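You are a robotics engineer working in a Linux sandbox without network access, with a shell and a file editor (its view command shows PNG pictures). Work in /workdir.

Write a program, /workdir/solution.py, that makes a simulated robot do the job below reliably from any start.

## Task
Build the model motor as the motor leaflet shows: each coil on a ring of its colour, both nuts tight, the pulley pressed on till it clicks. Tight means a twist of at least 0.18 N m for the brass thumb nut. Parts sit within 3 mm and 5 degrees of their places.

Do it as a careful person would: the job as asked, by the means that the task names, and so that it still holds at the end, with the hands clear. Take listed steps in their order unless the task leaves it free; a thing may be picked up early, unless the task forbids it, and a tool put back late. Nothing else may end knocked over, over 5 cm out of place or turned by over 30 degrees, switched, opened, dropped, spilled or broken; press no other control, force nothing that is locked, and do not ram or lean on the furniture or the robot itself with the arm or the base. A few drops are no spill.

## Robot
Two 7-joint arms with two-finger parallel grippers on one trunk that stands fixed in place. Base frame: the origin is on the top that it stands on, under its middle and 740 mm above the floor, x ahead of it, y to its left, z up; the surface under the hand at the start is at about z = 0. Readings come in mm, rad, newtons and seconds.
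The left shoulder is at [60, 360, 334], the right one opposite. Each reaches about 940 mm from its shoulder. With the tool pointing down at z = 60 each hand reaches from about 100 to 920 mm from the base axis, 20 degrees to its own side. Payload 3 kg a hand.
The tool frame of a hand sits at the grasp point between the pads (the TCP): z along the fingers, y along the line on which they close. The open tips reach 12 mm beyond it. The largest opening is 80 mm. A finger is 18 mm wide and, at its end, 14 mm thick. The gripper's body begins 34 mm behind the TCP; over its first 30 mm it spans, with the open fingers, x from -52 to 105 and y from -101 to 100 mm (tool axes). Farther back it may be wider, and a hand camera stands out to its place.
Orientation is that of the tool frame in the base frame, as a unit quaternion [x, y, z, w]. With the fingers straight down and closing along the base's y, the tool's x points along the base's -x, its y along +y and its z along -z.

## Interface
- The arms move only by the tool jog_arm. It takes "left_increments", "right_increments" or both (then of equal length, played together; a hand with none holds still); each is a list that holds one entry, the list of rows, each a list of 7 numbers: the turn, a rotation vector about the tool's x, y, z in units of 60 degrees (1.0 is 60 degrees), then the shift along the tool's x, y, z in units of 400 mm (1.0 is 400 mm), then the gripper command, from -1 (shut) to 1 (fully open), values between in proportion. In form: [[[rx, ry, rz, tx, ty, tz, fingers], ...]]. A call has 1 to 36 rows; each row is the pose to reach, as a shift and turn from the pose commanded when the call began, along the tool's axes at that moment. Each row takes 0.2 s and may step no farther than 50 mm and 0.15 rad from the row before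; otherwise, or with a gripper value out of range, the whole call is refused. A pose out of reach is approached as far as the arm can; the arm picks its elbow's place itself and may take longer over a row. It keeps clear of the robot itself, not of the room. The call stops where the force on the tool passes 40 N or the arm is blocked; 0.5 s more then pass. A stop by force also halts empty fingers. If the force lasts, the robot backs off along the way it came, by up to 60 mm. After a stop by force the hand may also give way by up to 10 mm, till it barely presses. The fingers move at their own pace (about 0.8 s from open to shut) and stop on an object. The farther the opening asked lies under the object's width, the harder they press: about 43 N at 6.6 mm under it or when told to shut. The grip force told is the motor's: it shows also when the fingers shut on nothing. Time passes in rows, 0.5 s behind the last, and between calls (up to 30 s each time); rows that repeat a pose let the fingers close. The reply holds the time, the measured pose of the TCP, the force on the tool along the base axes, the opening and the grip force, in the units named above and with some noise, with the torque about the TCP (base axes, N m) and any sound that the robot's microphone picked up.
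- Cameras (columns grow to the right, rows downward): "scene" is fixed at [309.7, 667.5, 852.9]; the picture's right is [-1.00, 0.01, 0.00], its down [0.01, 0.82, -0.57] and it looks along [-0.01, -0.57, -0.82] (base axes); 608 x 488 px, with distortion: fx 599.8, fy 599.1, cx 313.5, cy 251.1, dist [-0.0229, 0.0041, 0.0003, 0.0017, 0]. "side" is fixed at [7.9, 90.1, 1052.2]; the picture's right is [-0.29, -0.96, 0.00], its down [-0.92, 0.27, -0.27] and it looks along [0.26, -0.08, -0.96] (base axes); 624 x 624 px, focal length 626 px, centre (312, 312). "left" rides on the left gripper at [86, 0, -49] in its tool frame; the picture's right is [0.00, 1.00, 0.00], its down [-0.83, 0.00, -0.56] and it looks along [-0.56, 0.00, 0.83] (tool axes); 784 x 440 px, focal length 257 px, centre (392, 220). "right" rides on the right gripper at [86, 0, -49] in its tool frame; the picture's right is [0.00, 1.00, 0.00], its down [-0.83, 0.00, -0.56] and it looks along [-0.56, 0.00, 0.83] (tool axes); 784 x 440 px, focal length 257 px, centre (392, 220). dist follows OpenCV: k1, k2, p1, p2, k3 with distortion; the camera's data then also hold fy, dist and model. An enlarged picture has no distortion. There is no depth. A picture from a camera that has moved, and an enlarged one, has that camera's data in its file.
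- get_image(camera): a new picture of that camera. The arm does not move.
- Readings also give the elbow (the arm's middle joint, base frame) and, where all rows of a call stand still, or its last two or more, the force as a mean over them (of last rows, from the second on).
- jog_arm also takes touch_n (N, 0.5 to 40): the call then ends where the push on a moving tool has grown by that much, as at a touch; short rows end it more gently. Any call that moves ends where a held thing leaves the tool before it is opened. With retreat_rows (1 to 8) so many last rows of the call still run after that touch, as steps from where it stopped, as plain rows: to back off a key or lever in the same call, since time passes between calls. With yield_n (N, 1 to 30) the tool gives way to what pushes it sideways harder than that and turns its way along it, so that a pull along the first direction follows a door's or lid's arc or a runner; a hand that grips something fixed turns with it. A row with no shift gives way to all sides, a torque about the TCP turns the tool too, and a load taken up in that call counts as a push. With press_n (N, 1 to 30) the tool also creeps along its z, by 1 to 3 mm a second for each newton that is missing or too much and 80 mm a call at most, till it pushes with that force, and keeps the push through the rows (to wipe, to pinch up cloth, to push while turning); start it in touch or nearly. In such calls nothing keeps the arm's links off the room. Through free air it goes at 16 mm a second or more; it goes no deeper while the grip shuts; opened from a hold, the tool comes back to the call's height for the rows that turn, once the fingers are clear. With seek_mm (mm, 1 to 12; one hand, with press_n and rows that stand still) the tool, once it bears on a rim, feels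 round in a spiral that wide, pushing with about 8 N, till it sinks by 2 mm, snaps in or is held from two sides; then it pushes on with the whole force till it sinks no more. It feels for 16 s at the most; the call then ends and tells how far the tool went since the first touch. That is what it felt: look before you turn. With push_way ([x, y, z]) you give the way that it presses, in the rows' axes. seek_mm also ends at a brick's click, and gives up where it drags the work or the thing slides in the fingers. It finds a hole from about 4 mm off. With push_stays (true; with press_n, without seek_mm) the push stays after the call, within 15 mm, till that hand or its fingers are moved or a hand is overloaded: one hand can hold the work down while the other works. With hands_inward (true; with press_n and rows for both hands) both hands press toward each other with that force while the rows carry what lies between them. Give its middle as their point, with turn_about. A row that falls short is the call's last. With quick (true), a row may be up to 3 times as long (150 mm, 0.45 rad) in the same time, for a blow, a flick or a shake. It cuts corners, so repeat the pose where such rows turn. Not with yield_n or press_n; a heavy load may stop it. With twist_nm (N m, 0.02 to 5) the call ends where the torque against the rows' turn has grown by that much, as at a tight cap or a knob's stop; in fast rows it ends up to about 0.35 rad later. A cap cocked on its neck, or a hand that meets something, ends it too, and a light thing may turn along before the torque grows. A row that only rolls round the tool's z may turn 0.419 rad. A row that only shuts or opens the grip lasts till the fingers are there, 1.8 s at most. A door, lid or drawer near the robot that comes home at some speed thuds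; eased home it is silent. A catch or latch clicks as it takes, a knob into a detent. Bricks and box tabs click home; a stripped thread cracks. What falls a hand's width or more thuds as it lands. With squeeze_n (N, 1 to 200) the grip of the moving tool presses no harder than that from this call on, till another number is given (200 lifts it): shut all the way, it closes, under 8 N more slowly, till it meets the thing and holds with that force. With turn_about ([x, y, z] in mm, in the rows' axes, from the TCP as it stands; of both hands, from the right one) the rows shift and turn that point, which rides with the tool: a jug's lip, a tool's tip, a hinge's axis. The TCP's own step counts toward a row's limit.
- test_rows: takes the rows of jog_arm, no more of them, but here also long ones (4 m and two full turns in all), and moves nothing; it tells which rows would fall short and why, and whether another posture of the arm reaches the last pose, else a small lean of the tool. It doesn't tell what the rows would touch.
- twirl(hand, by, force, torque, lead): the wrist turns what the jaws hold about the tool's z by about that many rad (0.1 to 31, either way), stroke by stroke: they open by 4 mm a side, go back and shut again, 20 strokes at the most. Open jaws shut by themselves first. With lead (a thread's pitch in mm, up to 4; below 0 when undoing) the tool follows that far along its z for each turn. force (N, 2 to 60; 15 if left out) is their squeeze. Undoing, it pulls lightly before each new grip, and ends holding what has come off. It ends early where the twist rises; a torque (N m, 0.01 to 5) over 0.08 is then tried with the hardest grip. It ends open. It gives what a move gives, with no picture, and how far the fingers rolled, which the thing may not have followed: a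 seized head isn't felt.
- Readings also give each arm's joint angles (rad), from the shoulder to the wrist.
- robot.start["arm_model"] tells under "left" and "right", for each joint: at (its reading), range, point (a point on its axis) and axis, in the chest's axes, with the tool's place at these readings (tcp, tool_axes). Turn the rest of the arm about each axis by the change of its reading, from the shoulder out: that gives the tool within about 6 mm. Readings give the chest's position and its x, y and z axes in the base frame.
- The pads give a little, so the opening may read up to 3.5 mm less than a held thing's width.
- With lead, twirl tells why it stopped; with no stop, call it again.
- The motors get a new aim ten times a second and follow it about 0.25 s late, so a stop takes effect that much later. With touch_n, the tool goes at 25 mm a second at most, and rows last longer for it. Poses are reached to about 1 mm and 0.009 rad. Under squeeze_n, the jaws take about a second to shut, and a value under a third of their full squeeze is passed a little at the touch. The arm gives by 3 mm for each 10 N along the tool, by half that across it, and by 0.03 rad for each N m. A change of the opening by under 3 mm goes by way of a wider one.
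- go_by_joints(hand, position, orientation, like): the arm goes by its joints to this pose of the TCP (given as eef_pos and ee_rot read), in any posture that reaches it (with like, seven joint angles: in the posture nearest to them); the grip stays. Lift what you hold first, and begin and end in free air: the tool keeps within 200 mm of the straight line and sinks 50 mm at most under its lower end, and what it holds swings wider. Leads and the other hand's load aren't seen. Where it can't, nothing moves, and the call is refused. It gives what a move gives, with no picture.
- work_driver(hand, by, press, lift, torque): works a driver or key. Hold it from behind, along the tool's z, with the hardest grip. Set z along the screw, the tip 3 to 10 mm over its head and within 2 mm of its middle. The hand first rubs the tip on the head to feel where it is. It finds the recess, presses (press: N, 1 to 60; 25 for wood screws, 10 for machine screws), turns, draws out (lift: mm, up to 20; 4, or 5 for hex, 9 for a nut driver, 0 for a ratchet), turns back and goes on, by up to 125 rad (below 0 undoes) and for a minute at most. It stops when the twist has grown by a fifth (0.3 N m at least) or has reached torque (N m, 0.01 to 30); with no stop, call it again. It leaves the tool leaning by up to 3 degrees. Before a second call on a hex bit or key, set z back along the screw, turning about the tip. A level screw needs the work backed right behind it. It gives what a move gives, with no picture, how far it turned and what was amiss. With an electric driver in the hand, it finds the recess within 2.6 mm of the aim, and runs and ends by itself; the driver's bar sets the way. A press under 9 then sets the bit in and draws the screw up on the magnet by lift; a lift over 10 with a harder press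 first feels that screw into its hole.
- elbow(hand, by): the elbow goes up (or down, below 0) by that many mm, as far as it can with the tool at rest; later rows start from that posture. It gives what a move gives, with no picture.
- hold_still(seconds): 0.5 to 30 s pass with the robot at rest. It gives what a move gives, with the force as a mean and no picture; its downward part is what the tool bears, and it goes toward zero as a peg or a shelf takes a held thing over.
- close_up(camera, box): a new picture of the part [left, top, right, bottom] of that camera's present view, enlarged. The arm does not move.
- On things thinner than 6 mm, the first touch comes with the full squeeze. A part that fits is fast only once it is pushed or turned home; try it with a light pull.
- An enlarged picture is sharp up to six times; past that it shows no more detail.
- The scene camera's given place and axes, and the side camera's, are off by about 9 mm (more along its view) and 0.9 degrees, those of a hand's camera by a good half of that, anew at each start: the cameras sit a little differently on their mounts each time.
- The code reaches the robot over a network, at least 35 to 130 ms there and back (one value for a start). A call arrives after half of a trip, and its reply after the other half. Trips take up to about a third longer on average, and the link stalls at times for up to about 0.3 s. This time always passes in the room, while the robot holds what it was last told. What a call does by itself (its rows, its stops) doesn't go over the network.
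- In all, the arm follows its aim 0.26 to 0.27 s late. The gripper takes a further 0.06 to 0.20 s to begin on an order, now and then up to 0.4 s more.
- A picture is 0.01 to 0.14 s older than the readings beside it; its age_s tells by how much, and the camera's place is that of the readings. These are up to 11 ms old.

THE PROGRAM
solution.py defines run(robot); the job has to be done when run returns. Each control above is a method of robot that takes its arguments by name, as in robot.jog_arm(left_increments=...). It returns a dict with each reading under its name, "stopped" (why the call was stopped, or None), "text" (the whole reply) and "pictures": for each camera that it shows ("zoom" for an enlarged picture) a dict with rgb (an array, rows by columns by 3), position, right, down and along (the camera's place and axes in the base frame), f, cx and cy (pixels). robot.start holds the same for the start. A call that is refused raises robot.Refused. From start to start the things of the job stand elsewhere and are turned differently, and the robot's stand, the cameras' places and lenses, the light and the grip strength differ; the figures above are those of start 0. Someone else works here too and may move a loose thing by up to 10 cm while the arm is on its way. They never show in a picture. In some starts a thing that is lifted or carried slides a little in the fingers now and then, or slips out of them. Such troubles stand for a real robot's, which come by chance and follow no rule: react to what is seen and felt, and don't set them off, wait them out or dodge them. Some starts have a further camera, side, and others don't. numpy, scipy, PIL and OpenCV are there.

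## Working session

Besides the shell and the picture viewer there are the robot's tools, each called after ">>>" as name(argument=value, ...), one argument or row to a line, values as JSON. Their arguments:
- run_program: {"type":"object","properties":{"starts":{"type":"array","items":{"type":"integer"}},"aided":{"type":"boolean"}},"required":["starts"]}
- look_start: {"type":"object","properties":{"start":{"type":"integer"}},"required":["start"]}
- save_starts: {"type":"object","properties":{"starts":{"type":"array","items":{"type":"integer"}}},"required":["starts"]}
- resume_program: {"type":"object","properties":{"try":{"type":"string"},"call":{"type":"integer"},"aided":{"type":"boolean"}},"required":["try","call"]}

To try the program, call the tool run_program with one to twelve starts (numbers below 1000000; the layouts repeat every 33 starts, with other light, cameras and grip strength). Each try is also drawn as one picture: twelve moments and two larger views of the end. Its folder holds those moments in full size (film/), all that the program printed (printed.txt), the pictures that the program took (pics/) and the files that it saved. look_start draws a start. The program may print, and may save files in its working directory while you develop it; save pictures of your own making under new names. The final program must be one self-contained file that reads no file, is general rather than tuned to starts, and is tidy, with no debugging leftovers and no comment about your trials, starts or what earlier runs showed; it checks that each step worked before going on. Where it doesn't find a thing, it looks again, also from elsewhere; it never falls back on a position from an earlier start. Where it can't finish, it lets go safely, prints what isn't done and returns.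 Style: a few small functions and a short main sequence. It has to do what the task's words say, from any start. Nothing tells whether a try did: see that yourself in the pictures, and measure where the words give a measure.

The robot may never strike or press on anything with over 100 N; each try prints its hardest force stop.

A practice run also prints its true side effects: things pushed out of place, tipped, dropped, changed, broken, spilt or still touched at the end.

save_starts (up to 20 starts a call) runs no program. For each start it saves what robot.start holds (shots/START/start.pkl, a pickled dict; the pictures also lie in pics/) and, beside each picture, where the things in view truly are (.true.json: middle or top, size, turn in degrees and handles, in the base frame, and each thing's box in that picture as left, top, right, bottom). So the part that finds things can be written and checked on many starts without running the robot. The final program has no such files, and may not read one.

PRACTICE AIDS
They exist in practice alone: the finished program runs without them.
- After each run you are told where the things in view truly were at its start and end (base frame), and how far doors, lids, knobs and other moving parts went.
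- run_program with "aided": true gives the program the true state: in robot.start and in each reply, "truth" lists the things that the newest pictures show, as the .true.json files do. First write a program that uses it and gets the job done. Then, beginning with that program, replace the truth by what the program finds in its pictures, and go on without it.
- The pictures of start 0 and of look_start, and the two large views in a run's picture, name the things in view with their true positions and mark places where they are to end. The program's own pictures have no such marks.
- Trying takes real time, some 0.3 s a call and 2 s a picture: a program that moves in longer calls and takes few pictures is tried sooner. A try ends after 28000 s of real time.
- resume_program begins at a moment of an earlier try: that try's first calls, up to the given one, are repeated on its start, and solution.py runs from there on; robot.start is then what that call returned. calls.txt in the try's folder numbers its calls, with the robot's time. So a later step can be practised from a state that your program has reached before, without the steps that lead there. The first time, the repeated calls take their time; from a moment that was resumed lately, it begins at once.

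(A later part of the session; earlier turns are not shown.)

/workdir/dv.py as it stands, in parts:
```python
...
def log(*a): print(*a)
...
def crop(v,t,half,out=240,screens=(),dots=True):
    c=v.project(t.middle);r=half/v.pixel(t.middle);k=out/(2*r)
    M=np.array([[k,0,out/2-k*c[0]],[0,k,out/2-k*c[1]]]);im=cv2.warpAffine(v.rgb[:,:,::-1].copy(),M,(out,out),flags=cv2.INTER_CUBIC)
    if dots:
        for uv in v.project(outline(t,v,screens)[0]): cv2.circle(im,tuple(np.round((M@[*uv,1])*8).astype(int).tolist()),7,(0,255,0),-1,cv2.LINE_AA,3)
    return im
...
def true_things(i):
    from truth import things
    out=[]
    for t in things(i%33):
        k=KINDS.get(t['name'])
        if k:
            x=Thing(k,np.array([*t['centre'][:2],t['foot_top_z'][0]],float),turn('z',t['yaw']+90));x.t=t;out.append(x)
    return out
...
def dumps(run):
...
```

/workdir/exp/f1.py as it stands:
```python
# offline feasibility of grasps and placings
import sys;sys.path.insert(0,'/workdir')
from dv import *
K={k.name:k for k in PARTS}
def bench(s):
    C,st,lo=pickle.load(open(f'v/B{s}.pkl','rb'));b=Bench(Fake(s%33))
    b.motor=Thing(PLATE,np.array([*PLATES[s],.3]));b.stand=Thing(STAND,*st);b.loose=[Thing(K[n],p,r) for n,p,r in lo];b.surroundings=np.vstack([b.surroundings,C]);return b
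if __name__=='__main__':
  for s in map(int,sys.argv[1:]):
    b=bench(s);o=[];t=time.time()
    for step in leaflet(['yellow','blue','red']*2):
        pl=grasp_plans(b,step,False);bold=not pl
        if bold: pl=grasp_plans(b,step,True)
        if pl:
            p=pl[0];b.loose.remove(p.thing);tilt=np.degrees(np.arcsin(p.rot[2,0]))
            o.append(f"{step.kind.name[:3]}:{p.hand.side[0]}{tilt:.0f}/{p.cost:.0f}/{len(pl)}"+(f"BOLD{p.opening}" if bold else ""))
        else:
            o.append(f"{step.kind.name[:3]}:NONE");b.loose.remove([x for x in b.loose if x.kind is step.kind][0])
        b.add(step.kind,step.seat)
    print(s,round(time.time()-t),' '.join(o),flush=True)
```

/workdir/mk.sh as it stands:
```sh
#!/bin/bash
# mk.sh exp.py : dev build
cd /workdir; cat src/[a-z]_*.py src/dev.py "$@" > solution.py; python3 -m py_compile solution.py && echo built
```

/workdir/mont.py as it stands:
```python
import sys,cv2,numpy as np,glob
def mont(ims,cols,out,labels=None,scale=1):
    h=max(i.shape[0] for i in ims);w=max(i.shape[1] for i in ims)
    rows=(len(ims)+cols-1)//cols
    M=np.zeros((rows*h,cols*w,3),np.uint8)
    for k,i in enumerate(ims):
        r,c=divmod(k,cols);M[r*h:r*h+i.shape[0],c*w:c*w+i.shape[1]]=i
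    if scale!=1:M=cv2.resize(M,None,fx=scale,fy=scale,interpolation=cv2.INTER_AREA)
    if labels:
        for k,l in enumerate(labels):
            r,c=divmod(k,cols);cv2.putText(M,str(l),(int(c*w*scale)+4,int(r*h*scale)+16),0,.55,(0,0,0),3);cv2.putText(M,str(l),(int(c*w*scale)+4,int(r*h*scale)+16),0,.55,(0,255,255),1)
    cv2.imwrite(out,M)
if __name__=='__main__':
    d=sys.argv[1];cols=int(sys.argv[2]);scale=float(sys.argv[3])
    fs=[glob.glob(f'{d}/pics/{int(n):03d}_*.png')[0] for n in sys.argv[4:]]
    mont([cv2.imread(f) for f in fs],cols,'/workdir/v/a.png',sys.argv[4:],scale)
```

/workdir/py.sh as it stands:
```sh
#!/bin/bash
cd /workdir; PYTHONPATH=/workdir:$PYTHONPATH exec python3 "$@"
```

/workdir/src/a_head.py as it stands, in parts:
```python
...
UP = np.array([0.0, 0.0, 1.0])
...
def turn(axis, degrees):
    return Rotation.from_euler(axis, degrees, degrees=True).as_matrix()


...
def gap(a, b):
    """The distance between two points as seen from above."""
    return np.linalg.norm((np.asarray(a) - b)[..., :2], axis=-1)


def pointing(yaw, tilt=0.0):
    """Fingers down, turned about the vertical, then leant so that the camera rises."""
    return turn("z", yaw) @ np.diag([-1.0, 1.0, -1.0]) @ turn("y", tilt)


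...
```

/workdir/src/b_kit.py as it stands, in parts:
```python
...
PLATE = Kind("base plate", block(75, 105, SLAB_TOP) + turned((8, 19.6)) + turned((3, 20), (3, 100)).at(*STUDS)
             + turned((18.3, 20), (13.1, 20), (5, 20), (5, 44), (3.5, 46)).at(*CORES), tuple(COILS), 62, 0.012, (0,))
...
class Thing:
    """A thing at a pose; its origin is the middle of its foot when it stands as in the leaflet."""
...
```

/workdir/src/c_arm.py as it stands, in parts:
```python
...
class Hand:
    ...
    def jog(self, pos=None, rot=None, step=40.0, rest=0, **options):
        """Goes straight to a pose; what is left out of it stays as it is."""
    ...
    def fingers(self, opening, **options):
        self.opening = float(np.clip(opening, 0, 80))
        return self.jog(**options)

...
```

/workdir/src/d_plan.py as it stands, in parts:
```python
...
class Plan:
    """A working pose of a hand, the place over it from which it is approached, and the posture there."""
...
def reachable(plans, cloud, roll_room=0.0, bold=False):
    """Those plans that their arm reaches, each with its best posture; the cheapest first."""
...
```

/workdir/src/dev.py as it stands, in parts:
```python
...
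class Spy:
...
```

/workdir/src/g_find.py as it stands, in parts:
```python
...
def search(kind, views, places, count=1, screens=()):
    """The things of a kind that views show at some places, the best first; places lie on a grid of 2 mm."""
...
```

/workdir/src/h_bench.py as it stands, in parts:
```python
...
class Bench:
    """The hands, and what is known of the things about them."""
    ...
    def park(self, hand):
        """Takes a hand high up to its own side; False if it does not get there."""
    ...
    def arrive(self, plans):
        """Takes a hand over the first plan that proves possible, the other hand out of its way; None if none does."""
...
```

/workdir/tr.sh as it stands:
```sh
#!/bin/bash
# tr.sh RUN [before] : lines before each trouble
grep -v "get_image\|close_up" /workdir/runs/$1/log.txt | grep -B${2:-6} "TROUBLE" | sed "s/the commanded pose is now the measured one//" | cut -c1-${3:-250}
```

```bash
cd /workdir && ./tr.sh 029_start209 9 330
```

```text
  #230 t279.4 go_by_joints l   -> [289.2, -56.9, 95.5] F[0.1, -0.2, -0.1] T-0.01 w29.0 g28.0 dq 0.04 
   in hand [0.1 0.1 1.5] [0.  0.8 0. ] [0.79, 0.61, 0.78] at [-21.5   0.1  18.3]
   motor [263.2 -20.4  -0. ] [-1.4 -0.1  0.1] -0.12 0.69
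  #234 t280.7 go_by_joints l   -> [288.5, -56.6, 78.0] F[0.4, -0.1, -1.4] T-0.02 w29.0 g27.8 dq 0.04 
  #235 t283.0 jog_arm l [-30.2  -0.   19.5] {'touch_n': 5} -> [289.0, -57.2, 46.7] F[-0.2, -0.6, -0.1] T-0.01 w29.0 g28.0  ['stopped in row 8 (left hand): TOUCH']
   depth [ 0.4 -0.1 -1.3]
  #236 t284.2 jog_arm l [0. 0. 0.]  -> [288.7, -56.6, 46.9] F[0.5, 0.2, 0.6] T0.02 w35.0 g0.1  
  #237 t285.2 jog_arm l [ 37.8   0.  -24.4]  -> [289.3, -55.2, 92.0] F[0.5, -0.8, 0.2] T-0.03 w35.0 g0.0  
   sits [ 0.2 -0.   5.5] 2.1 0.82
TROUBLE it is not on its seat
--
  #553 t706.2 go_by_joints l   -> [263.1, -24.5, 165.1] F[0.1, -0.1, -0.5] T-0.03 w23.1 g27.8 dq 0.01 
   in hand [-0.2 -0.7 -1.5] [0.  0.3 0. ] [0.74, 0.63, 0.55] at [-16.7  -0.7  17.6]
   motor [263.8 -20.6  -0.1] [ 0.2  0.8 -0. ] 0.1 0.75
  #557 t707.6 go_by_joints l   -> [264.4, -22.6, 145.7] F[-0.9, 0.7, -0.6] T-0.02 w23.1 g27.7 dq 0.05 
  #558 t710.3 jog_arm l [-34.  -0.  31.] {'touch_n': 5} -> [264.6, -23.3, 106.8] F[-0.4, 0.0, 0.4] T0.0 w23.1 g27.7  ['stopped in row 10 (left hand): TOUCH']
   depth [ 0.  -0.9  0.7]
  #559 t711.3 jog_arm l [0. 0. 0.]  -> [264.6, -23.4, 106.8] F[0.1, 0.3, -0.7] T-0.03 w28.5 g0.0  
  #560 t712.3 jog_arm l [ 33.3   0.  -30.3]  -> [266.0, -22.8, 150.6] F[0.4, 0.1, 0.2] T0.0 w28.5 g0.1  
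   sits [-0.2  0.6  8.1] 0.6 0.81
TROUBLE it is not on its seat
--
  #590 t728.4 go_by_joints l   -> [319.5, 580.5, 385.7] F[0.9, -0.4, 0.9] T0.01 w79.7 g0.0 dq 0.01 
  #591 t730.4 go_by_joints l   -> [149.8, 750.3, 380.5] F[-0.2, -0.7, 0.8] T0.02 w79.7 g0.0 dq 0.00 
  #593 t731.7 jog_arm r [0. 0. 0.]  -> [150.1, -749.9, 379.7] F[0.7, 0.0, -0.4] T-0.05 w79.4 g0.1  
  #594 t733.8 go_by_joints r   -> [320.6, -580.1, 385.5] F[-0.3, 0.3, -0.3] T0.01 w79.4 g0.1 dq 0.00 
  #595 t735.8 go_by_joints r   -> [409.6, -375.3, 391.2] F[-1.2, 0.3, -0.4] T0.01 w79.4 g0.1 dq 0.01 
  #600 t737.4 go_by_joints r   -> [340.0, -275.7, 391.6] F[-0.2, 0.7, 0.2] T0.01 w79.4 g0.0 dq 0.01 
  #605 t739.2 go_by_joints r   -> [259.8, -176.1, 390.8] F[0.6, 0.2, 1.1] T0.0 w79.4 g0.0 dq 0.02 
  #610 t741.2 go_by_joints r   -> [380.4, -76.6, 391.1] F[-0.2, -0.7, -0.8] T0.0 w79.4 g0.0 dq 0.01 
  #615 t743.5 go_by_joints r   -> [299.9, 23.6, 391.8] F[-0.9, 1.1, 0.1] T-0.01 w79.4 g0.0 dq 0.14 
TROUBLE no hand gets at it
--
   depth [-1.  -0.7  5.9]
  #735 t1320.9 twirl l  {'by': 31, 'force': 15, 'torque': 0.3, 'lead': 1.0} -> [263.1, -106.4, 114.9] F[0.2, -0.7, -0.2] T0.01 w38.4 g0.0  ['fingers rolled: 11.816', 'strokes: 6']
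   depth [-1.6 -0.1  8.3]
  #736 t1384.0 twirl l  {'by': 31, 'force': 15, 'torque': 0.3, 'lead': 1.0} -> [262.8, -107.3, 115.4] F[0.6, 0.5, -0.2] T0.03 w38.3 g0.0  ['fingers rolled: 16.406', 'strokes: 6']
   depth [-1.9 -1.   8.8]
  #737 t1449.3 twirl l  {'by': 31, 'force': 15, 'torque': 0.3, 'lead': 1.0} -> [261.4, -107.1, 114.8] F[0.0, 0.7, -1.0] T-0.01 w38.4 g0.1  ['fingers rolled: 9.948', 'strokes: 7']
   depth [-3.3 -0.8  8.2]
  #738 t1526.8 twirl l  {'by': 31, 'force': 15, 'torque': 0.3, 'lead': 1.0} -> [261.7, -107.3, 116.1] F[0.7, -0.1, -0.5] T0.0 w39.7 g0.0  ['fingers rolled: 16.057', 'strokes: 8']
   depth [-3.  -1.   9.5]
TROUBLE it does not get tight on its seat
--
  #813 t1592.3 jog_arm l [0. 0. 0.]  -> [275.2, -83.3, 214.4] F[-0.1, -0.2, -0.1] T-0.01 w36.3 g0.1  
  #814 t1593.5 go_by_joints l   -> [261.4, -108.1, 196.7] F[1.0, 0.5, -1.5] T0.01 w36.3 g0.1 dq 0.07 
   plan left  tilt 0 cost 20 open 36.0 [ 261.2 -108.2   97.4]
  #816 t1596.2 jog_arm l [ 0.  0. 50.] {'touch_n': 8} -> [260.7, -108.2, 146.2] F[-0.4, 0.7, 0.1] T0.01 w36.3 g0.2  
   close look nut [ 0.2  0.2 -0.4] 0 0.81
  #818 t1597.4 go_by_joints l   -> [261.9, -108.5, 131.8] F[0.3, -0.6, 0.1] T-0.05 w36.3 g0.1 dq 0.03 
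  #819 t1599.0 jog_arm l [ 0.  0. 25.] {'touch_n': 8} -> [260.7, -107.8, 106.1] F[0.5, 0.1, -0.4] T0.0 w36.3 g0.0  
  #820 t1600.2 jog_arm l [0. 0. 0.]  -> [261.3, -108.2, 106.5] F[2.3, -0.8, 0.5] T0.01 w24.9 g27.8  
  #821 t1601.2 jog_arm l [  0.   0. -15.] {'touch_n': 8} -> [261.0, -108.3, 106.1] F[-1.9, -0.6, 0.2] T-0.16 w24.9 g28.3  ['stopped in row 2 (left hand): TOUCH']
TROUBLE the hand did not get all the way
--
  #855 t1626.0 go_by_joints r   -> [379.7, -316.7, 391.0] F[0.7, 0.7, -0.6] T-0.01 w79.4 g0.1 dq 0.01 
  #860 t1627.7 go_by_joints r   -> [299.5, -215.9, 391.5] F[0.3, -0.1, 0.7] T0.01 w79.4 g0.1 dq 0.02 
  #865 t1629.7 go_by_joints r   -> [419.7, -116.5, 391.6] F[0.6, 0.2, -0.3] T0.04 w79.4 g0.0 dq 0.01 
  #870 t1631.3 go_by_joints r   -> [339.3, -15.9, 391.0] F[0.2, -0.2, 0.2] T-0.03 w79.4 g0.0 dq 0.17 
  #875 t1650.6 jog_arm r [0. 0. 0.]  -> [339.6, -16.3, 391.0] F[-0.6, -0.3, -0.5] T-0.02 w60.8 g0.1  
  #876 t1652.7 go_by_joints r   -> [242.9, 51.0, 123.3] F[0.1, 0.2, -0.1] T0.04 w60.8 g0.1 dq 0.04 
   plan right bold tilt 58 cost 247 open 61 [251.1  64.5  69.9]
  #878 t1653.8 jog_arm r [-8.5  0.   5.3] {'touch_n': 8} -> [242.0, 50.9, 113.5] F[0.6, 0.0, -0.4] T-0.01 w60.8 g0.1  
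   close look nut [10.   3.  -5.4] 0 0.26
TROUBLE it is no longer where it was
```

```bash
cd /workdir && for s in 200 202 208 209 210 211; do echo == $s; grep -A1 "twirl" runs/029_start$s/log.txt | grep -v "^--" | sed "s/{'by': 31, 'force': 15, 'torque': 0.3, 'lead': 1.0}//; s/F\[[^]]*\]//; s/the twist at the wrist//" | awk '/twirl/{printf "%s", $0; next} {print $0}' | cut -c1-200; done
```

```text
== 200
  #692 t856.5 twirl r   -> [314.9, 16.6, 109.4]  T0.02 w40.1 g0.0  ['fingers rolled: 17.104', 'strokes: 6']   depth [-0.2  1.2  2.7]
  #693 t920.2 twirl r   -> [314.6, 16.1, 106.4]  T0.0 w39.2 g0.1  ['fingers rolled: 15.533', 'strokes: 6']   depth [-0.5  0.7 -0.3]
  #694 t982.2 twirl r   -> [314.9, 17.1, 105.0]  T-0.01 w38.5 g0.1  ['fingers rolled: 10.873', 'strokes: 6', 'stopped:  rose to the torque asked for']   depth [-0.2  1.7 -1.7]
== 202
  #497 t676.2 twirl r   -> [315.5, 213.8, 109.5]  T0.01 w39.2 g0.0  ['fingers rolled: 19.897', 'strokes: 7']   depth [1.9 1.  3.1]
  #498 t739.8 twirl r   -> [315.5, 213.5, 107.4]  T-0.01 w39.2 g0.0  ['fingers rolled: 15.708', 'strokes: 6']   depth [1.9 0.7 1. ]
  #499 t812.3 twirl r   -> [314.3, 214.0, 108.0]  T0.02 w38.9 g0.1  ['fingers rolled: 14.504', 'strokes: 7', 'stopped:  rose to the torque asked for']   depth [0.7 1.2 1.6]
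  #545 t933.6 twirl l   -> [314.5, 43.0, 110.0]  T0.04 w39.9 g0.1  ['fingers rolled: 19.024', 'strokes: 7']   depth [-0.4  0.1  3.7]
  #546 t996.8 twirl l   -> [314.8, 42.2, 107.9]  T0.02 w38.9 g0.1  ['fingers rolled: 15.882', 'strokes: 6']   depth [-0.1 -0.7  1.6]
  #547 t1069.5 twirl l   -> [314.3, 41.8, 107.6]  T-0.04 w38.8 g0.1  ['fingers rolled: 14.05', 'strokes: 7', 'stopped:  rose to the torque asked for']   depth [-0.6 -1.1  1.3]
== 208
  #909 t1181.8 twirl r   -> [318.9, 166.4, 109.3]  T-0.04 w40.0 g0.0  ['fingers rolled: 17.453', 'strokes: 7']   depth [-0.8  0.   3.1]
  #910 t1243.6 twirl r   -> [318.4, 166.6, 106.5]  T0.05 w38.9 g0.0  ['fingers rolled: 15.533', 'strokes: 6']   depth [-1.3  0.2  0.3]
  #911 t1304.8 twirl r   -> [318.6, 166.3, 106.1]  T0.0 w38.6 g0.0  ['fingers rolled: 11.083', 'strokes: 6']   depth [-1.1 -0.1 -0.1]
  #912 t1374.0 twirl r   -> [317.7, 167.3, 106.6]  T-0.01 w39.5 g0.1  ['fingers rolled: 11.676', 'strokes: 7', 'stopped:  rose to the torque asked for']   depth [-2.   0.9  0.4]
  #941 t1475.6 twirl l   -> [314.2, -5.3, 111.2]  T0.0 w39.8 g0.0  ['fingers rolled: 19.548', 'strokes: 7']   depth [-0.9 -1.1  4.4]
  #942 t1537.1 twirl l   -> [313.5, -4.4, 109.0]  T0.0 w38.7 g0.1  ['fingers rolled: 16.406', 'strokes: 6']   depth [-1.6 -0.2  2.2]
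  #943 t1596.7 twirl l   -> [311.8, -5.3, 109.1]  T0.01 w38.7 g0.1  ['fingers rolled: 9.111', 'strokes: 7']   depth [-3.3 -1.1  2.3]
  #944 t1672.8 twirl l   -> [310.4, -4.6, 112.4]  T-0.02 w39.3 g0.1  ['fingers rolled: 15.359', 'strokes: 7', 'stopped: it turns too hard, or the strokes slip, at about 0.26 N m']   depth [-4.7 -0.4  
  #945 t1737.6 twirl l   -> [310.0, -4.9, 114.1]  T0.0 w40.5 g0.1  ['fingers rolled: 16.755', 'strokes: 6']   depth [-5.1 -0.7  7.3]
  #946 t1800.0 twirl l   -> [309.6, -5.9, 114.3]  T0.0 w38.9 g0.0  ['fingers rolled: 15.708', 'strokes: 6']   depth [-5.5 -1.7  7.5]
== 209
  #703 t920.8 twirl r   -> [263.5, 64.0, 109.0]  T-0.01 w39.5 g0.0  ['fingers rolled: 20.071', 'strokes: 7']   depth [1.7 0.2 3.7]
  #704 t984.0 twirl r   -> [263.6, 63.7, 106.6]  T-0.01 w39.6 g0.0  ['fingers rolled: 15.708', 'strokes: 6']   depth [ 1.8 -0.1  1.3]
  #705 t1047.7 twirl r   -> [263.1, 64.7, 105.4]  T-0.03 w40.4 g0.1  ['fingers rolled: 15.708', 'strokes: 6']   depth [1.3 0.9 0.1]
  #706 t1097.1 twirl r   -> [262.7, 64.2, 105.0]  T0.01 w39.5 g0.0  ['fingers rolled: 6.72', 'strokes: 5', 'stopped:  rose to the torque asked for']   depth [ 0.9  0.4 -0.3]
  #733 t1196.2 twirl l   -> [264.2, -107.0, 113.1]  T0.02 w39.1 g0.1  ['fingers rolled: 20.071', 'strokes: 7']   depth [-0.5 -0.7  6.5]
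  #734 t1257.8 twirl l   -> [263.7, -107.0, 112.5]  T-0.05 w38.8 g0.1  ['fingers rolled: 15.708', 'strokes: 6']   depth [-1.  -0.7  5.9]
  #735 t1320.9 twirl l   -> [263.1, -106.4, 114.9]  T0.01 w38.4 g0.0  ['fingers rolled: 11.816', 'strokes: 6']   depth [-1.6 -0.1  8.3]
  #736 t1384.0 twirl l   -> [262.8, -107.3, 115.4]  T0.03 w38.3 g0.0  ['fingers rolled: 16.406', 'strokes: 6']   depth [-1.9 -1.   8.8]
  #737 t1449.3 twirl l   -> [261.4, -107.1, 114.8]  T-0.01 w38.4 g0.1  ['fingers rolled: 9.948', 'strokes: 7']   depth [-3.3 -0.8  8.2]
  #738 t1526.8 twirl l   -> [261.7, -107.3, 116.1]  T0.0 w39.7 g0.0  ['fingers rolled: 16.057', 'strokes: 8']   depth [-3.  -1.   9.5]
== 210
  #616 t832.1 twirl l   -> [312.5, 16.9, 109.8]  T0.02 w38.8 g0.3  ['fingers rolled: 18.675', 'strokes: 7']   depth [-2.1  4.9  3.2]
  #617 t896.2 twirl l   -> [312.1, 16.9, 107.7]  T-0.03 w38.8 g0.0  ['fingers rolled: 16.406', 'strokes: 6']   depth [-2.5  4.9  1.1]
  #618 t946.1 twirl l   -> [312.0, 17.8, 108.2]  T0.02 w38.6 g0.1  ['fingers rolled: 8.116', 'strokes: 5', 'stopped:  rose to the torque asked for']   depth [-2.6  5.8  1.6]
  #648 t1046.6 twirl r   -> [314.5, -154.1, 109.3]  T0.01 w40.5 g0.1  ['fingers rolled: 16.581', 'strokes: 6']   depth [0.3 0.4 1.9]
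  #649 t1110.1 twirl r   -> [314.3, -154.5, 106.2]  T-0.02 w40.5 g0.1  ['fingers rolled: 15.533', 'strokes: 6']   depth [ 0.1  0.  -1.2]
  #650 t1172.2 twirl r   -> [313.8, -154.7, 105.6]  T0.04 w39.7 g0.0  ['fingers rolled: 10.926', 'strokes: 6', 'stopped:  rose to the torque asked for']   depth [-0.4 -0.2 -1.8]
== 211
  #556 t704.7 twirl r   -> [314.1, 17.3, 110.8]  T-0.01 w40.0 g0.1  ['fingers rolled: 17.104', 'strokes: 6']   depth [-0.1  0.8  3. ]
  #557 t767.6 twirl r   -> [313.8, 17.1, 106.9]  T0.01 w39.1 g0.1  ['fingers rolled: 15.533', 'strokes: 6']   depth [-0.4  0.6 -0.9]
  #558 t817.0 twirl r   -> [313.9, 16.6, 105.3]  T-0.03 w39.6 g0.1  ['fingers rolled: 6.789', 'strokes: 5', 'stopped:  rose to the torque asked for']   depth [-0.3  0.1 -2.5]
  #584 t914.7 twirl r   -> [312.1, -155.0, 109.3]  T0.03 w38.9 g0.0  ['fingers rolled: 16.581', 'strokes: 6']   depth [-1.3 -0.8  2.5]
  #585 t978.6 twirl r   -> [312.9, -154.2, 106.4]  T0.02 w39.3 g0.1  ['fingers rolled: 15.533', 'strokes: 6']   depth [-0.5 -0.  -0.4]
  #586 t1027.7 twirl r   -> [312.2, -154.8, 104.7]  T-0.03 w39.0 g0.0  ['fingers rolled: 7.086', 'strokes: 5', 'stopped:  rose to the torque asked for']   depth [-1.2 -0.6 -2.1]
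```

```bash
cd /workdir && cat > exp/t1.py <<'EOF'
from dv import *
ims=[];L=[]
for run in ('029_start209','028_start196','028_start171'):
    for d in dumps(run):
        if d.tag=='sits' and d.found[0].score>.6 and np.linalg.norm(d.found[0].pos-d.guess.pos)>3:
            v=d.view
            ims.append(crop(v,d.guess,50,360,d.screens));L.append(run[-3:]+' goal')
            ims.append(crop(v,d.found[0],50,360,d.screens));L.append(run[-3:]+f' {d.found[0].score:.2f} {(d.found[0].pos-d.guess.pos)[2]:.1f}')
mont(ims,4,'/workdir/v/a.png',L,1)
EOF
./py.sh exp/t1.py; grep -v '^  #' runs/029_start209/log.txt | grep -A9 "TROUBLE it is not on" | cut -c1-150
```

```text
TROUBLE it is not on its seat
   sits [0.8 1.  0.8] 0.7 0.7
===== yellow coil 311 wall 23:40:09
   plan right  tilt 0 cost 16 open 40.0 [203.4 168.4  12. ]
   close look yellow coil [ 0.4  0.7 -0. ] 0 0.86
   in hand [ 0.8  0.3 -0.1] [ 0.1 -0.3  0. ] [0.79, 0.79, 0.78] at [ 0.4  0.3 23.7]
   motor [264.7 -19.8   0.1] [ 0.4  0.4 -0.1] -0.17 0.73
   depth [-0.3 -0.1 -0.3]
   sits [ 0.  -0.3 -0.7] 2.1 0.71
===== yellow coil 342 wall 23:41:12
--
TROUBLE it is not on its seat
TROUBLE no hand gets at it
   sits [-0.3  0.   0.6] 2.3 0.76
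===== nut 682 wall 23:54:22
   plan right  tilt 0 cost 13 open 36.0 [444.2 234.1   7.5]
   close look nut [0.4 0.2 0. ] 0 0.8
   in hand [ 1.1  0.5 -0.8] [ 0.2  0.6 -0. ] [0.73, 0.76, 0.75] at [ 2.1  0.5 15.4]
   motor [263.8 -21.7  -0.1] [-0.  -0.4 -0. ] 0.01 0.73
   depth [0.2 0.7 6.4]
   depth [1.7 0.2 3.7]
```

View /workdir/v/a.png

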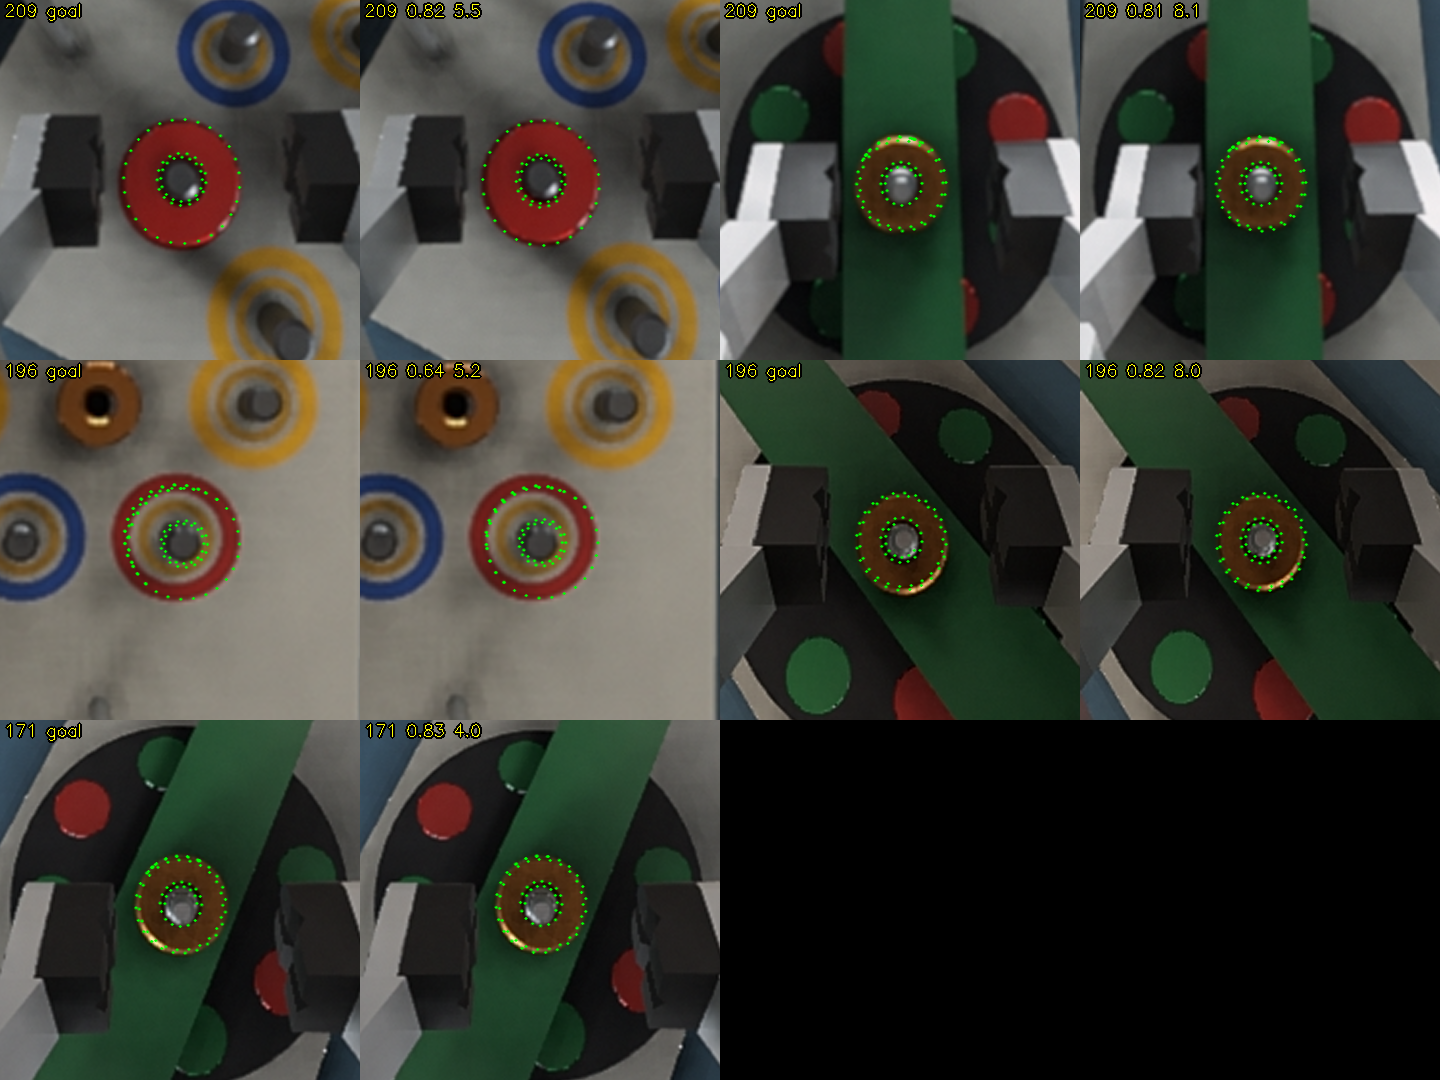

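```bash
cd /workdir && cat > exp/s4.py <<'EOF'
from dv import *
for i in range(33):
    T=true_things(i);o=[]
    for t in T:
        for sy in (360,-360):
            d=t.pos[:2]-[60,sy];r=np.linalg.norm(d)
            if r<150: o.append(f"{t.kind.name.split()[-1]}{'LR'[sy<0]} {r:.0f}@{np.degrees(np.arctan2(d[1]*np.sign(sy),d[0])):.0f}")
    print(i,'; '.join(o))
EOF
./py.sh exp/s4.py; cat exp/r1.py | head -50
```

```text
0 
1 
2 nutL 117@-30
3 
4 
5 bushR 139@-2
6 coilL 148@-49
7 
8 coilL 149@-72
9 
10 coilL 113@8; coilL 118@-52
11 bushR 143@16; coilL 130@-108
12 
13 
14 bushR 136@-25
15 
16 
17 
18 
19 pulleyL 119@5; nutL 142@-32; coilL 144@81
20 
21 
22 coilR 139@-108
23 bushR 144@8
24 pulleyL 136@-21; nutL 146@-48
25 
26 bushR 134@-43
27 
28 bushR 132@21
29 coilL 142@-22
30 coilL 147@-55; coilL 137@34
31 bushR 131@-16
32 
import sys,re;sys.path.insert(0,'/workdir');sys.path.insert(0,'/workdir/exp')
from f1 import *
for run,s in(('021_start1',34),('021_start20',53)):
  b=bench(s);cloud=b.cloud()
  for l in [l for l in open(f'runs/{run}/log.txt') if 'poor route' in l][:11]:
    side=l.split()[2];q0,q1=[np.array(eval(x)) for x in re.findall(r'\[[^\[\]]*\]',l)[-2:]];h=b.hands[side=='right']
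    P,R,_,_=h.chain.forward(np.array([q0,q1]));h.pos,h.rot,h.q,h.width=P[0],R[0],q0,40.
    t=time.time();W=[(route_clearance(h,[q0]+[x[2] for x in st],cloud),len(st)) for st in routes(h,(P[1],R[1],q1))]
    print(side,P[0].round(),P[1].round(),' '.join(f'{a:.0f}/{n}' for a,n in W),round(time.time()-t,1))
```

```bash
cd /workdir && cat > exp/p1.py <<'EOF'

import re
def probe(hand, rot, a, b, n=30):
    """first point on a->b that falls short"""
    def row(p, r):
        shift = hand.aim[1].T @ (p - hand.aim[0]); tw = Rotation.from_matrix(hand.aim[1].T @ r).as_rotvec()
        return [*(tw / np.radians(60)), *(shift / 400), hand.opening / 40 - 1]
    pts = np.linspace(a, b, n)
    t = hand.robot._r.test_rows(**{f"{hand.side}_increments": [np.array([row(p, rot) for p in pts]).tolist()]})["text"]
    m = re.search(r"\(row (\d+): ([^;]*);", t)
    return (pts[int(m[1]) - 1], m[2][:22], t) if m else (None, "", t)
def run(robot):
    robot = Spy(robot); bench = Bench(robot); L, R = bench.hands
    bench.motor = Thing(PLATE, np.array([265., -420, 0]))
    axis = np.array([60., 360, 0])
    for hand in bench.hands: hand.jog(np.array([min(hand.pos[0], 520), hand.pos[1], 400.0]))
    first = True
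    def series(hand, bearing, cases):
        nonlocal first
        out = turn("z", bearing)[:, 0]
        for tilt, flip, opening, zs in cases:
            rot = pointing(bearing + flip, tilt)
            pos = axis + 260 * out + 200 * UP
            if not bench.arrive(reachable([Plan(hand, pos, rot, pos, opening=opening)], bench.surroundings)):
                log("P", hand.side, bearing, tilt, flip, "no arrive"); continue
            res = []
            for z in zs:
                p, why, t = probe(hand, rot, axis + 150 * out + z * UP, axis + 80 * out + z * UP, 36)
                if first: log(t); first = False
                res.append(f"{z}:{gap(p, axis):.0f}{'' if 'meet' in why else why}" if p is not None else f"{z}:-")
            log("P", hand.side, "bearing", bearing, "tilt", tilt, "flip", flip, "w", opening, "q1", round(L.q[0], 2), *res)
    for bearing in (0, -40, 40):
        series(L, bearing, [(58, 0, 36, (15, 25, 40, 70, 110)), (48, 0, 36, (15, 25, 70)), (68, 0, 36, (35, 70, 110)), (85, 0, 0, (20, 50, 90, 130)), (85, 0, 80, (20, 90))])
    for bearing in (0, -40):
        series(R, bearing, [(58, 0, 36, (15, 25, 70)), (85, 0, 0, (20, 50, 90)), (-30, 180, 36, (17, 30, 70)), (-40, 180, 36, (35, 70))])
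EOF
./mk.sh exp/p1.py; python3 -c "
from dv import *
print(pointing(0,58))"
```

```text
built
[[-0.53  0.   -0.85]
 [ 0.    1.    0.  ]
 [ 0.85  0.   -0.53]]
```

>>> run_program(
  starts=[22],
)

```text
start 22: the program crashed; ended at 16 s after 28 calls; force stops 0; side effects: rb leaflet is still touched; picture: runs/030_start22/film.png
truly, at the start (base frame, mm): red coil middle [140.0, -65.0, 12.0], turned -44.0 degrees; yellow coil middle [135.0, -517.0, 12.0], turned -63.0 degrees; blue coil middle [305.0, -198.0, 12.0], turned -33.0 degrees; red coil middle [351.0, -53.0, 12.0], turned 127.0 degrees; yellow coil middle [279.0, -122.0, 12.0], turned -137.0 degrees; blue coil middle [18.0, -228.0, 12.0], turned 145.0 degrees; spacer tube middle [224.0, -761.0, 50.0], turned -93.0 degrees; spacer tube middle [349.0, -632.0, 50.0], turned -93.0 degrees; bronze bush middle [369.0, -432.0, 9.0], turned 58.0 degrees; magnet rotor middle [40.0, -625.0, 52.0], turned 102.0 degrees; bearing bridge middle [389.0, -232.0, 5.0], turned -90.0 degrees; bronze bush middle [417.0, -486.0, 12.0], turned -115.0 degrees; brass thumb nut middle [71.0, -194.0, 8.0], turned 89.0 degrees; brass thumb nut middle [383.0, -470.0, 8.0], turned 75.0 degrees; belt pulley middle [231.0, -258.0, 8.0], turned -84.0 degrees; motor leaflet middle [550.0, -457.0, 133.0], turned -94.0 degrees
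truly, at the end (base frame, mm): red coil middle [140.0, -65.0, 12.0], turned -44.0 degrees; yellow coil middle [135.0, -517.0, 12.0], turned -63.0 degrees; blue coil middle [305.0, -198.0, 12.0], turned -33.0 degrees; red coil middle [351.0, -53.0, 12.0], turned 127.0 degrees; yellow coil middle [279.0, -122.0, 12.0], turned -137.0 degrees; blue coil middle [18.0, -228.0, 12.0], turned 145.0 degrees; spacer tube middle [224.0, -761.0, 50.0], turned -93.0 degrees; spacer tube middle [349.0, -632.0, 50.0], turned -93.0 degrees; bronze bush middle [369.0, -432.0, 9.0], turned 58.0 degrees; magnet rotor middle [40.0, -625.0, 52.0], turned 102.0 degrees; bearing bridge middle [389.0, -232.0, 5.0], turned -90.0 degrees; bronze bush middle [417.0, -486.0, 12.0], turned -115.0 degrees; brass thumb nut middle [71.0, -194.0, 8.0], turned 89.0 degrees; brass thumb nut middle [383.0, -470.0, 8.0], turned 75.0 degrees; belt pulley middle [231.0, -258.0, 8.0], turned -84.0 degrees; rectifier board middle [265.0, 320.0, 16.0], turned -90.0 degrees
Traceback (most recent call last):
  File "solution.py", line 1601, in run
    series(L, bearing, [(58, 0, 36, (15, 25, 40, 70, 110)), (48, 0, 36, (15, 25, 70)), (68, 0, 36, (35, 70, 110)), (85, 0, 0, (20, 50, 90, 130)), (85, 0, 80, (20, 90))])
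    ~~~~~~^^^^^^^^^^^^^^^^^^^^^^^^^^^^^^^^^^^^^^^^^^^^^^^^^^^^^^^^^^^^^^^^^^^^^^^^^^^^^^^^^^^^^^^^^^^^^^^^^^^^^^^^^^^^^^^^^^^^^^^^^^^^^^^^^^^^^^^^^^^^^^^^^^^^^^^^^^^^^^^
  File "solution.py", line 1592, in series
    if not bench.arrive(reachable([Plan(hand, pos, rot, pos, opening=opening)], bench.surroundings)):
           ~~~~~~~~~~~~^^^^^^^^^^^^^^^^^^^^^^^^^^^^^^^^^^^^^^^^^^^^^^^^^^^^^^^^^^^^^^^^^^^^^^^^^^^^^
  File "solution.py", line 993, in arrive
    if travel(plan, self.cloud()) and hand.can_jog(plan.pos, plan.rot):
       ~~~~~~^^^^^^^^^^^^^^^^^^^^
  File "solution.py", line 520, in travel
    return room > min(8, ends - 3) and all(hand.go(*stop) for stop in stops)
                                       ~~~^^^^^^^^^^^^^^^^^^^^^^^^^^^^^^^^^^
  File "solution.py", line 520, in <genexpr>
    return room > min(8, ends - 3) and all(hand.go(*stop) for stop in stops)
                                           ~~~~~~~^^^^^^^
  File "solution.py", line 382, in go
    raise Trouble("the arm met something on its way")
<run_path>.Trouble: the arm met something on its way
```

```bash
cd /workdir && grep "^P" runs/030_start22/log.txt; grep -A4 "fall short" runs/030_start22/log.txt | cut -c1-700 | head -8; cat > exp/p1.py <<'EOF'

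import re
def probe(hand, rot, way, a, b, n=33):
    """first point on a->b that falls short"""
    def row(p, r):
        shift = hand.aim[1].T @ (p - hand.aim[0]); tw = Rotation.from_matrix(hand.aim[1].T @ r).as_rotvec()
        return [*(tw / np.radians(60)), *(shift / 400), hand.opening / 40 - 1]
    pts = np.vstack([way, np.linspace(a, b, n)])
    t = hand.robot._r.test_rows(**{f"{hand.side}_increments": [np.array([row(p, rot) for p in pts]).tolist()]})["text"]
    m = re.search(r"\(row (\d+): ([^;]*);", t)
    return (pts[int(m[1]) - 1], m[2][:22], t) if m else (None, "", t)
def run(robot):
    robot = Spy(robot); bench = Bench(robot); L, R = bench.hands
    bench.motor = Thing(PLATE, np.array([265., -420, 0]))
    axis = np.array([60., 360, 0])
    for hand in bench.hands: hand.jog(np.array([min(hand.pos[0], 520), hand.pos[1], 400.0]))
    def series(hand, bearing, cases):
        out = turn("z", bearing)[:, 0]
        for tilt, flip, opening, zs in cases:
            rot = pointing(bearing + flip, tilt)
            if abs(hand.opening - opening) > 1: hand.fingers(opening)
            res = []
            for z in zs:
                p, why, t = probe(hand, rot, [axis + 400 * out + 200 * UP, axis + 250 * out + z * UP], axis + 144 * out + z * UP, axis + 80 * out + z * UP)
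                res.append(f"{z}:{gap(p, axis):.0f}{'' if 'meet' in why else why}" if p is not None else f"{z}:-")
            log("P", hand.side, "bearing", bearing, "tilt", tilt, "flip", flip, "w", opening, "q1", round(L.q[0], 2), *res)
    bench.park(R)
    for bearing in (0, -40, 40):
        series(L, bearing, [(58, 0, 36, (15, 25, 40, 70, 110)), (48, 0, 36, (15, 25, 70)), (68, 0, 36, (35, 70, 110)), (85, 0, 0, (20, 50, 90, 130)), (85, 0, 80, (20, 90))])
    bench.park(L)
    pos = np.array([420., 0, 400]); bench.arrive(reachable([Plan(R, pos, pointing(-60), pos)], bench.surroundings))
    for bearing in (0, -40):
        series(R, bearing, [(58, 0, 36, (15, 25, 70)), (85, 0, 0, (20, 50, 90))])
    bench.arrive(reachable([Plan(R, pos, pointing(150), pos)], bench.surroundings))
    for bearing in (0, -40):
        series(R, bearing, [(-30, 180, 36, (17, 30, 70)), (-40, 180, 36, (35, 70))])
EOF
./mk.sh exp/p1.py
```

```text
P left bearing 0 tilt 58 flip 0 w 36 q1 0.21 15:106 25:106 40:112 70:112 110:112
P left bearing 0 tilt 48 flip 0 w 36 q1 0.01 15:126 25:126 70:112
P left bearing 0 tilt 68 flip 0 w 36 q1 0.01 35:112 70:112 110:112
left hand would fall short: row 23, 24, 25, 26, 27, 28, 29, 30, 31, 32, 33, 34, 35, 36 (row 23: the arm would meet the robot's body; short by 6.0 mm and 0.0 rad; no clear posture reaches the last pose from here; it does with the tool turned by [-0.192, 0.367, 0.314] rad about the base axes)
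P left bearing 0 tilt 58 flip 0 w 36 q1 0.21 15:106 25:106 40:112 70:112 110:112
  #10 t11.1 go_by_joints l   -> [320.5, 359.9, 199.9] F[-0.4, -0.2, -0.3] T0.03 w35.9 g0.0 dq 0.01 
P left bearing 0 tilt 48 flip 0 w 36 q1 0.01 15:126 25:126 70:112
  #13 t12.9 go_by_joints l   -> [319.9, 359.6, 199.8] F[-0.7, 0.3, -0.6] T-0.01 w35.9 g0.1 dq 0.01 
built
```

>>> run_program(
  starts=[22],
)

```text
start 22: the program ran to its end; ended at 52 s after 104 calls; force stops 0; side effects: none; picture: runs/031_start22/film.png
truly, at the start (base frame, mm): red coil middle [140.0, -65.0, 12.0], turned -44.0 degrees; yellow coil middle [135.0, -517.0, 12.0], turned -63.0 degrees; blue coil middle [305.0, -198.0, 12.0], turned -33.0 degrees; red coil middle [351.0, -53.0, 12.0], turned 127.0 degrees; yellow coil middle [279.0, -122.0, 12.0], turned -137.0 degrees; blue coil middle [18.0, -228.0, 12.0], turned 145.0 degrees; spacer tube middle [224.0, -761.0, 50.0], turned -93.0 degrees; spacer tube middle [349.0, -632.0, 50.0], turned -93.0 degrees; bronze bush middle [369.0, -432.0, 9.0], turned 58.0 degrees; magnet rotor middle [40.0, -625.0, 52.0], turned 102.0 degrees; bearing bridge middle [389.0, -232.0, 5.0], turned -90.0 degrees; bronze bush middle [417.0, -486.0, 12.0], turned -115.0 degrees; brass thumb nut middle [71.0, -194.0, 8.0], turned 89.0 degrees; brass thumb nut middle [383.0, -470.0, 8.0], turned 75.0 degrees; belt pulley middle [231.0, -258.0, 8.0], turned -84.0 degrees; motor leaflet middle [550.0, -457.0, 133.0], turned -94.0 degrees
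truly, at the end (base frame, mm): red coil middle [140.0, -65.0, 12.0], turned -44.0 degrees; yellow coil middle [135.0, -517.0, 12.0], turned -63.0 degrees; blue coil middle [305.0, -198.0, 12.0], turned -33.0 degrees; red coil middle [351.0, -53.0, 12.0], turned 127.0 degrees; yellow coil middle [279.0, -122.0, 12.0], turned -137.0 degrees; blue coil middle [18.0, -228.0, 12.0], turned 145.0 degrees; spacer tube middle [224.0, -761.0, 50.0], turned -93.0 degrees; spacer tube middle [349.0, -632.0, 50.0], turned -93.0 degrees; bronze bush middle [369.0, -432.0, 9.0], turned 58.0 degrees; magnet rotor middle [40.0, -625.0, 52.0], turned 102.0 degrees; bearing bridge middle [389.0, -232.0, 5.0], turned -90.0 degrees; bronze bush middle [417.0, -486.0, 12.0], turned -115.0 degrees; brass thumb nut middle [71.0, -194.0, 8.0], turned 89.0 degrees; brass thumb nut middle [383.0, -470.0, 8.0], turned 75.0 degrees; belt pulley middle [231.0, -258.0, 8.0], turned -84.0 degrees; plug-in link middle [320.0, 31.0, 30.0], turned 90.0 degrees
```

```bash
cd /workdir && grep "^P" runs/031_start22/log.txt
```

```text
P left bearing 0 tilt 58 flip 0 w 36 q1 0.69 15:108 25:108 40:112 70:112 110:112
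P left bearing 0 tilt 48 flip 0 w 36 q1 0.69 15:126 25:126 70:112
P left bearing 0 tilt 68 flip 0 w 36 q1 0.69 35:112 70:112 110:112
P left bearing 0 tilt 85 flip 0 w 0 q1 0.69 20:80 50:110 90:112 130:112
P left bearing 0 tilt 85 flip 0 w 80 q1 0.69 20:- 90:104
P left bearing -40 tilt 58 flip 0 w 36 q1 0.69 15:110 25:110 40:114 70:114 110:114
P left bearing -40 tilt 48 flip 0 w 36 q1 0.69 15:128 25:128 70:114
P left bearing -40 tilt 68 flip 0 w 36 q1 0.69 35:114 70:114 110:114
P left bearing -40 tilt 85 flip 0 w 0 q1 0.69 20:86 50:114 90:114 130:114
P left bearing -40 tilt 85 flip 0 w 80 q1 0.69 20:- 90:104
P left bearing 40 tilt 58 flip 0 w 36 q1 0.69 15:102 25:102 40:108 70:108 110:108
P left bearing 40 tilt 48 flip 0 w 36 q1 0.69 15:120 25:120 70:108
P left bearing 40 tilt 68 flip 0 w 36 q1 0.69 35:108 70:108 110:108
P left bearing 40 tilt 85 flip 0 w 0 q1 0.69 20:- 50:106 90:106 130:106
P left bearing 40 tilt 85 flip 0 w 80 q1 0.69 20:- 90:100
P right bearing 0 tilt 58 flip 0 w 36 q1 -1.3 15:400the arm is stretched 25:400the arm is stretched 70:400the arm is stretched
P right bearing 0 tilt 85 flip 0 w 0 q1 -1.3 20:400the arm is stretched 50:400the arm is stretched 90:400the arm is stretched
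P right bearing -40 tilt 58 flip 0 w 36 q1 -1.3 15:110 25:110 70:114
P right bearing -40 tilt 85 flip 0 w 0 q1 -1.3 20:80 50:114 90:114
P right bearing 0 tilt -30 flip 180 w 36 q1 -1.3 17:400the arm is stretched 30:400the arm is stretched 70:400the arm is stretched
P right bearing 0 tilt -40 flip 180 w 36 q1 -1.3 35:400the arm is stretched 70:400the arm is stretched
P right bearing -40 tilt -30 flip 180 w 36 q1 -1.3 17:124 30:124 70:122
P right bearing -40 tilt -40 flip 180 w 36 q1 -1.3 35:112 70:114
```

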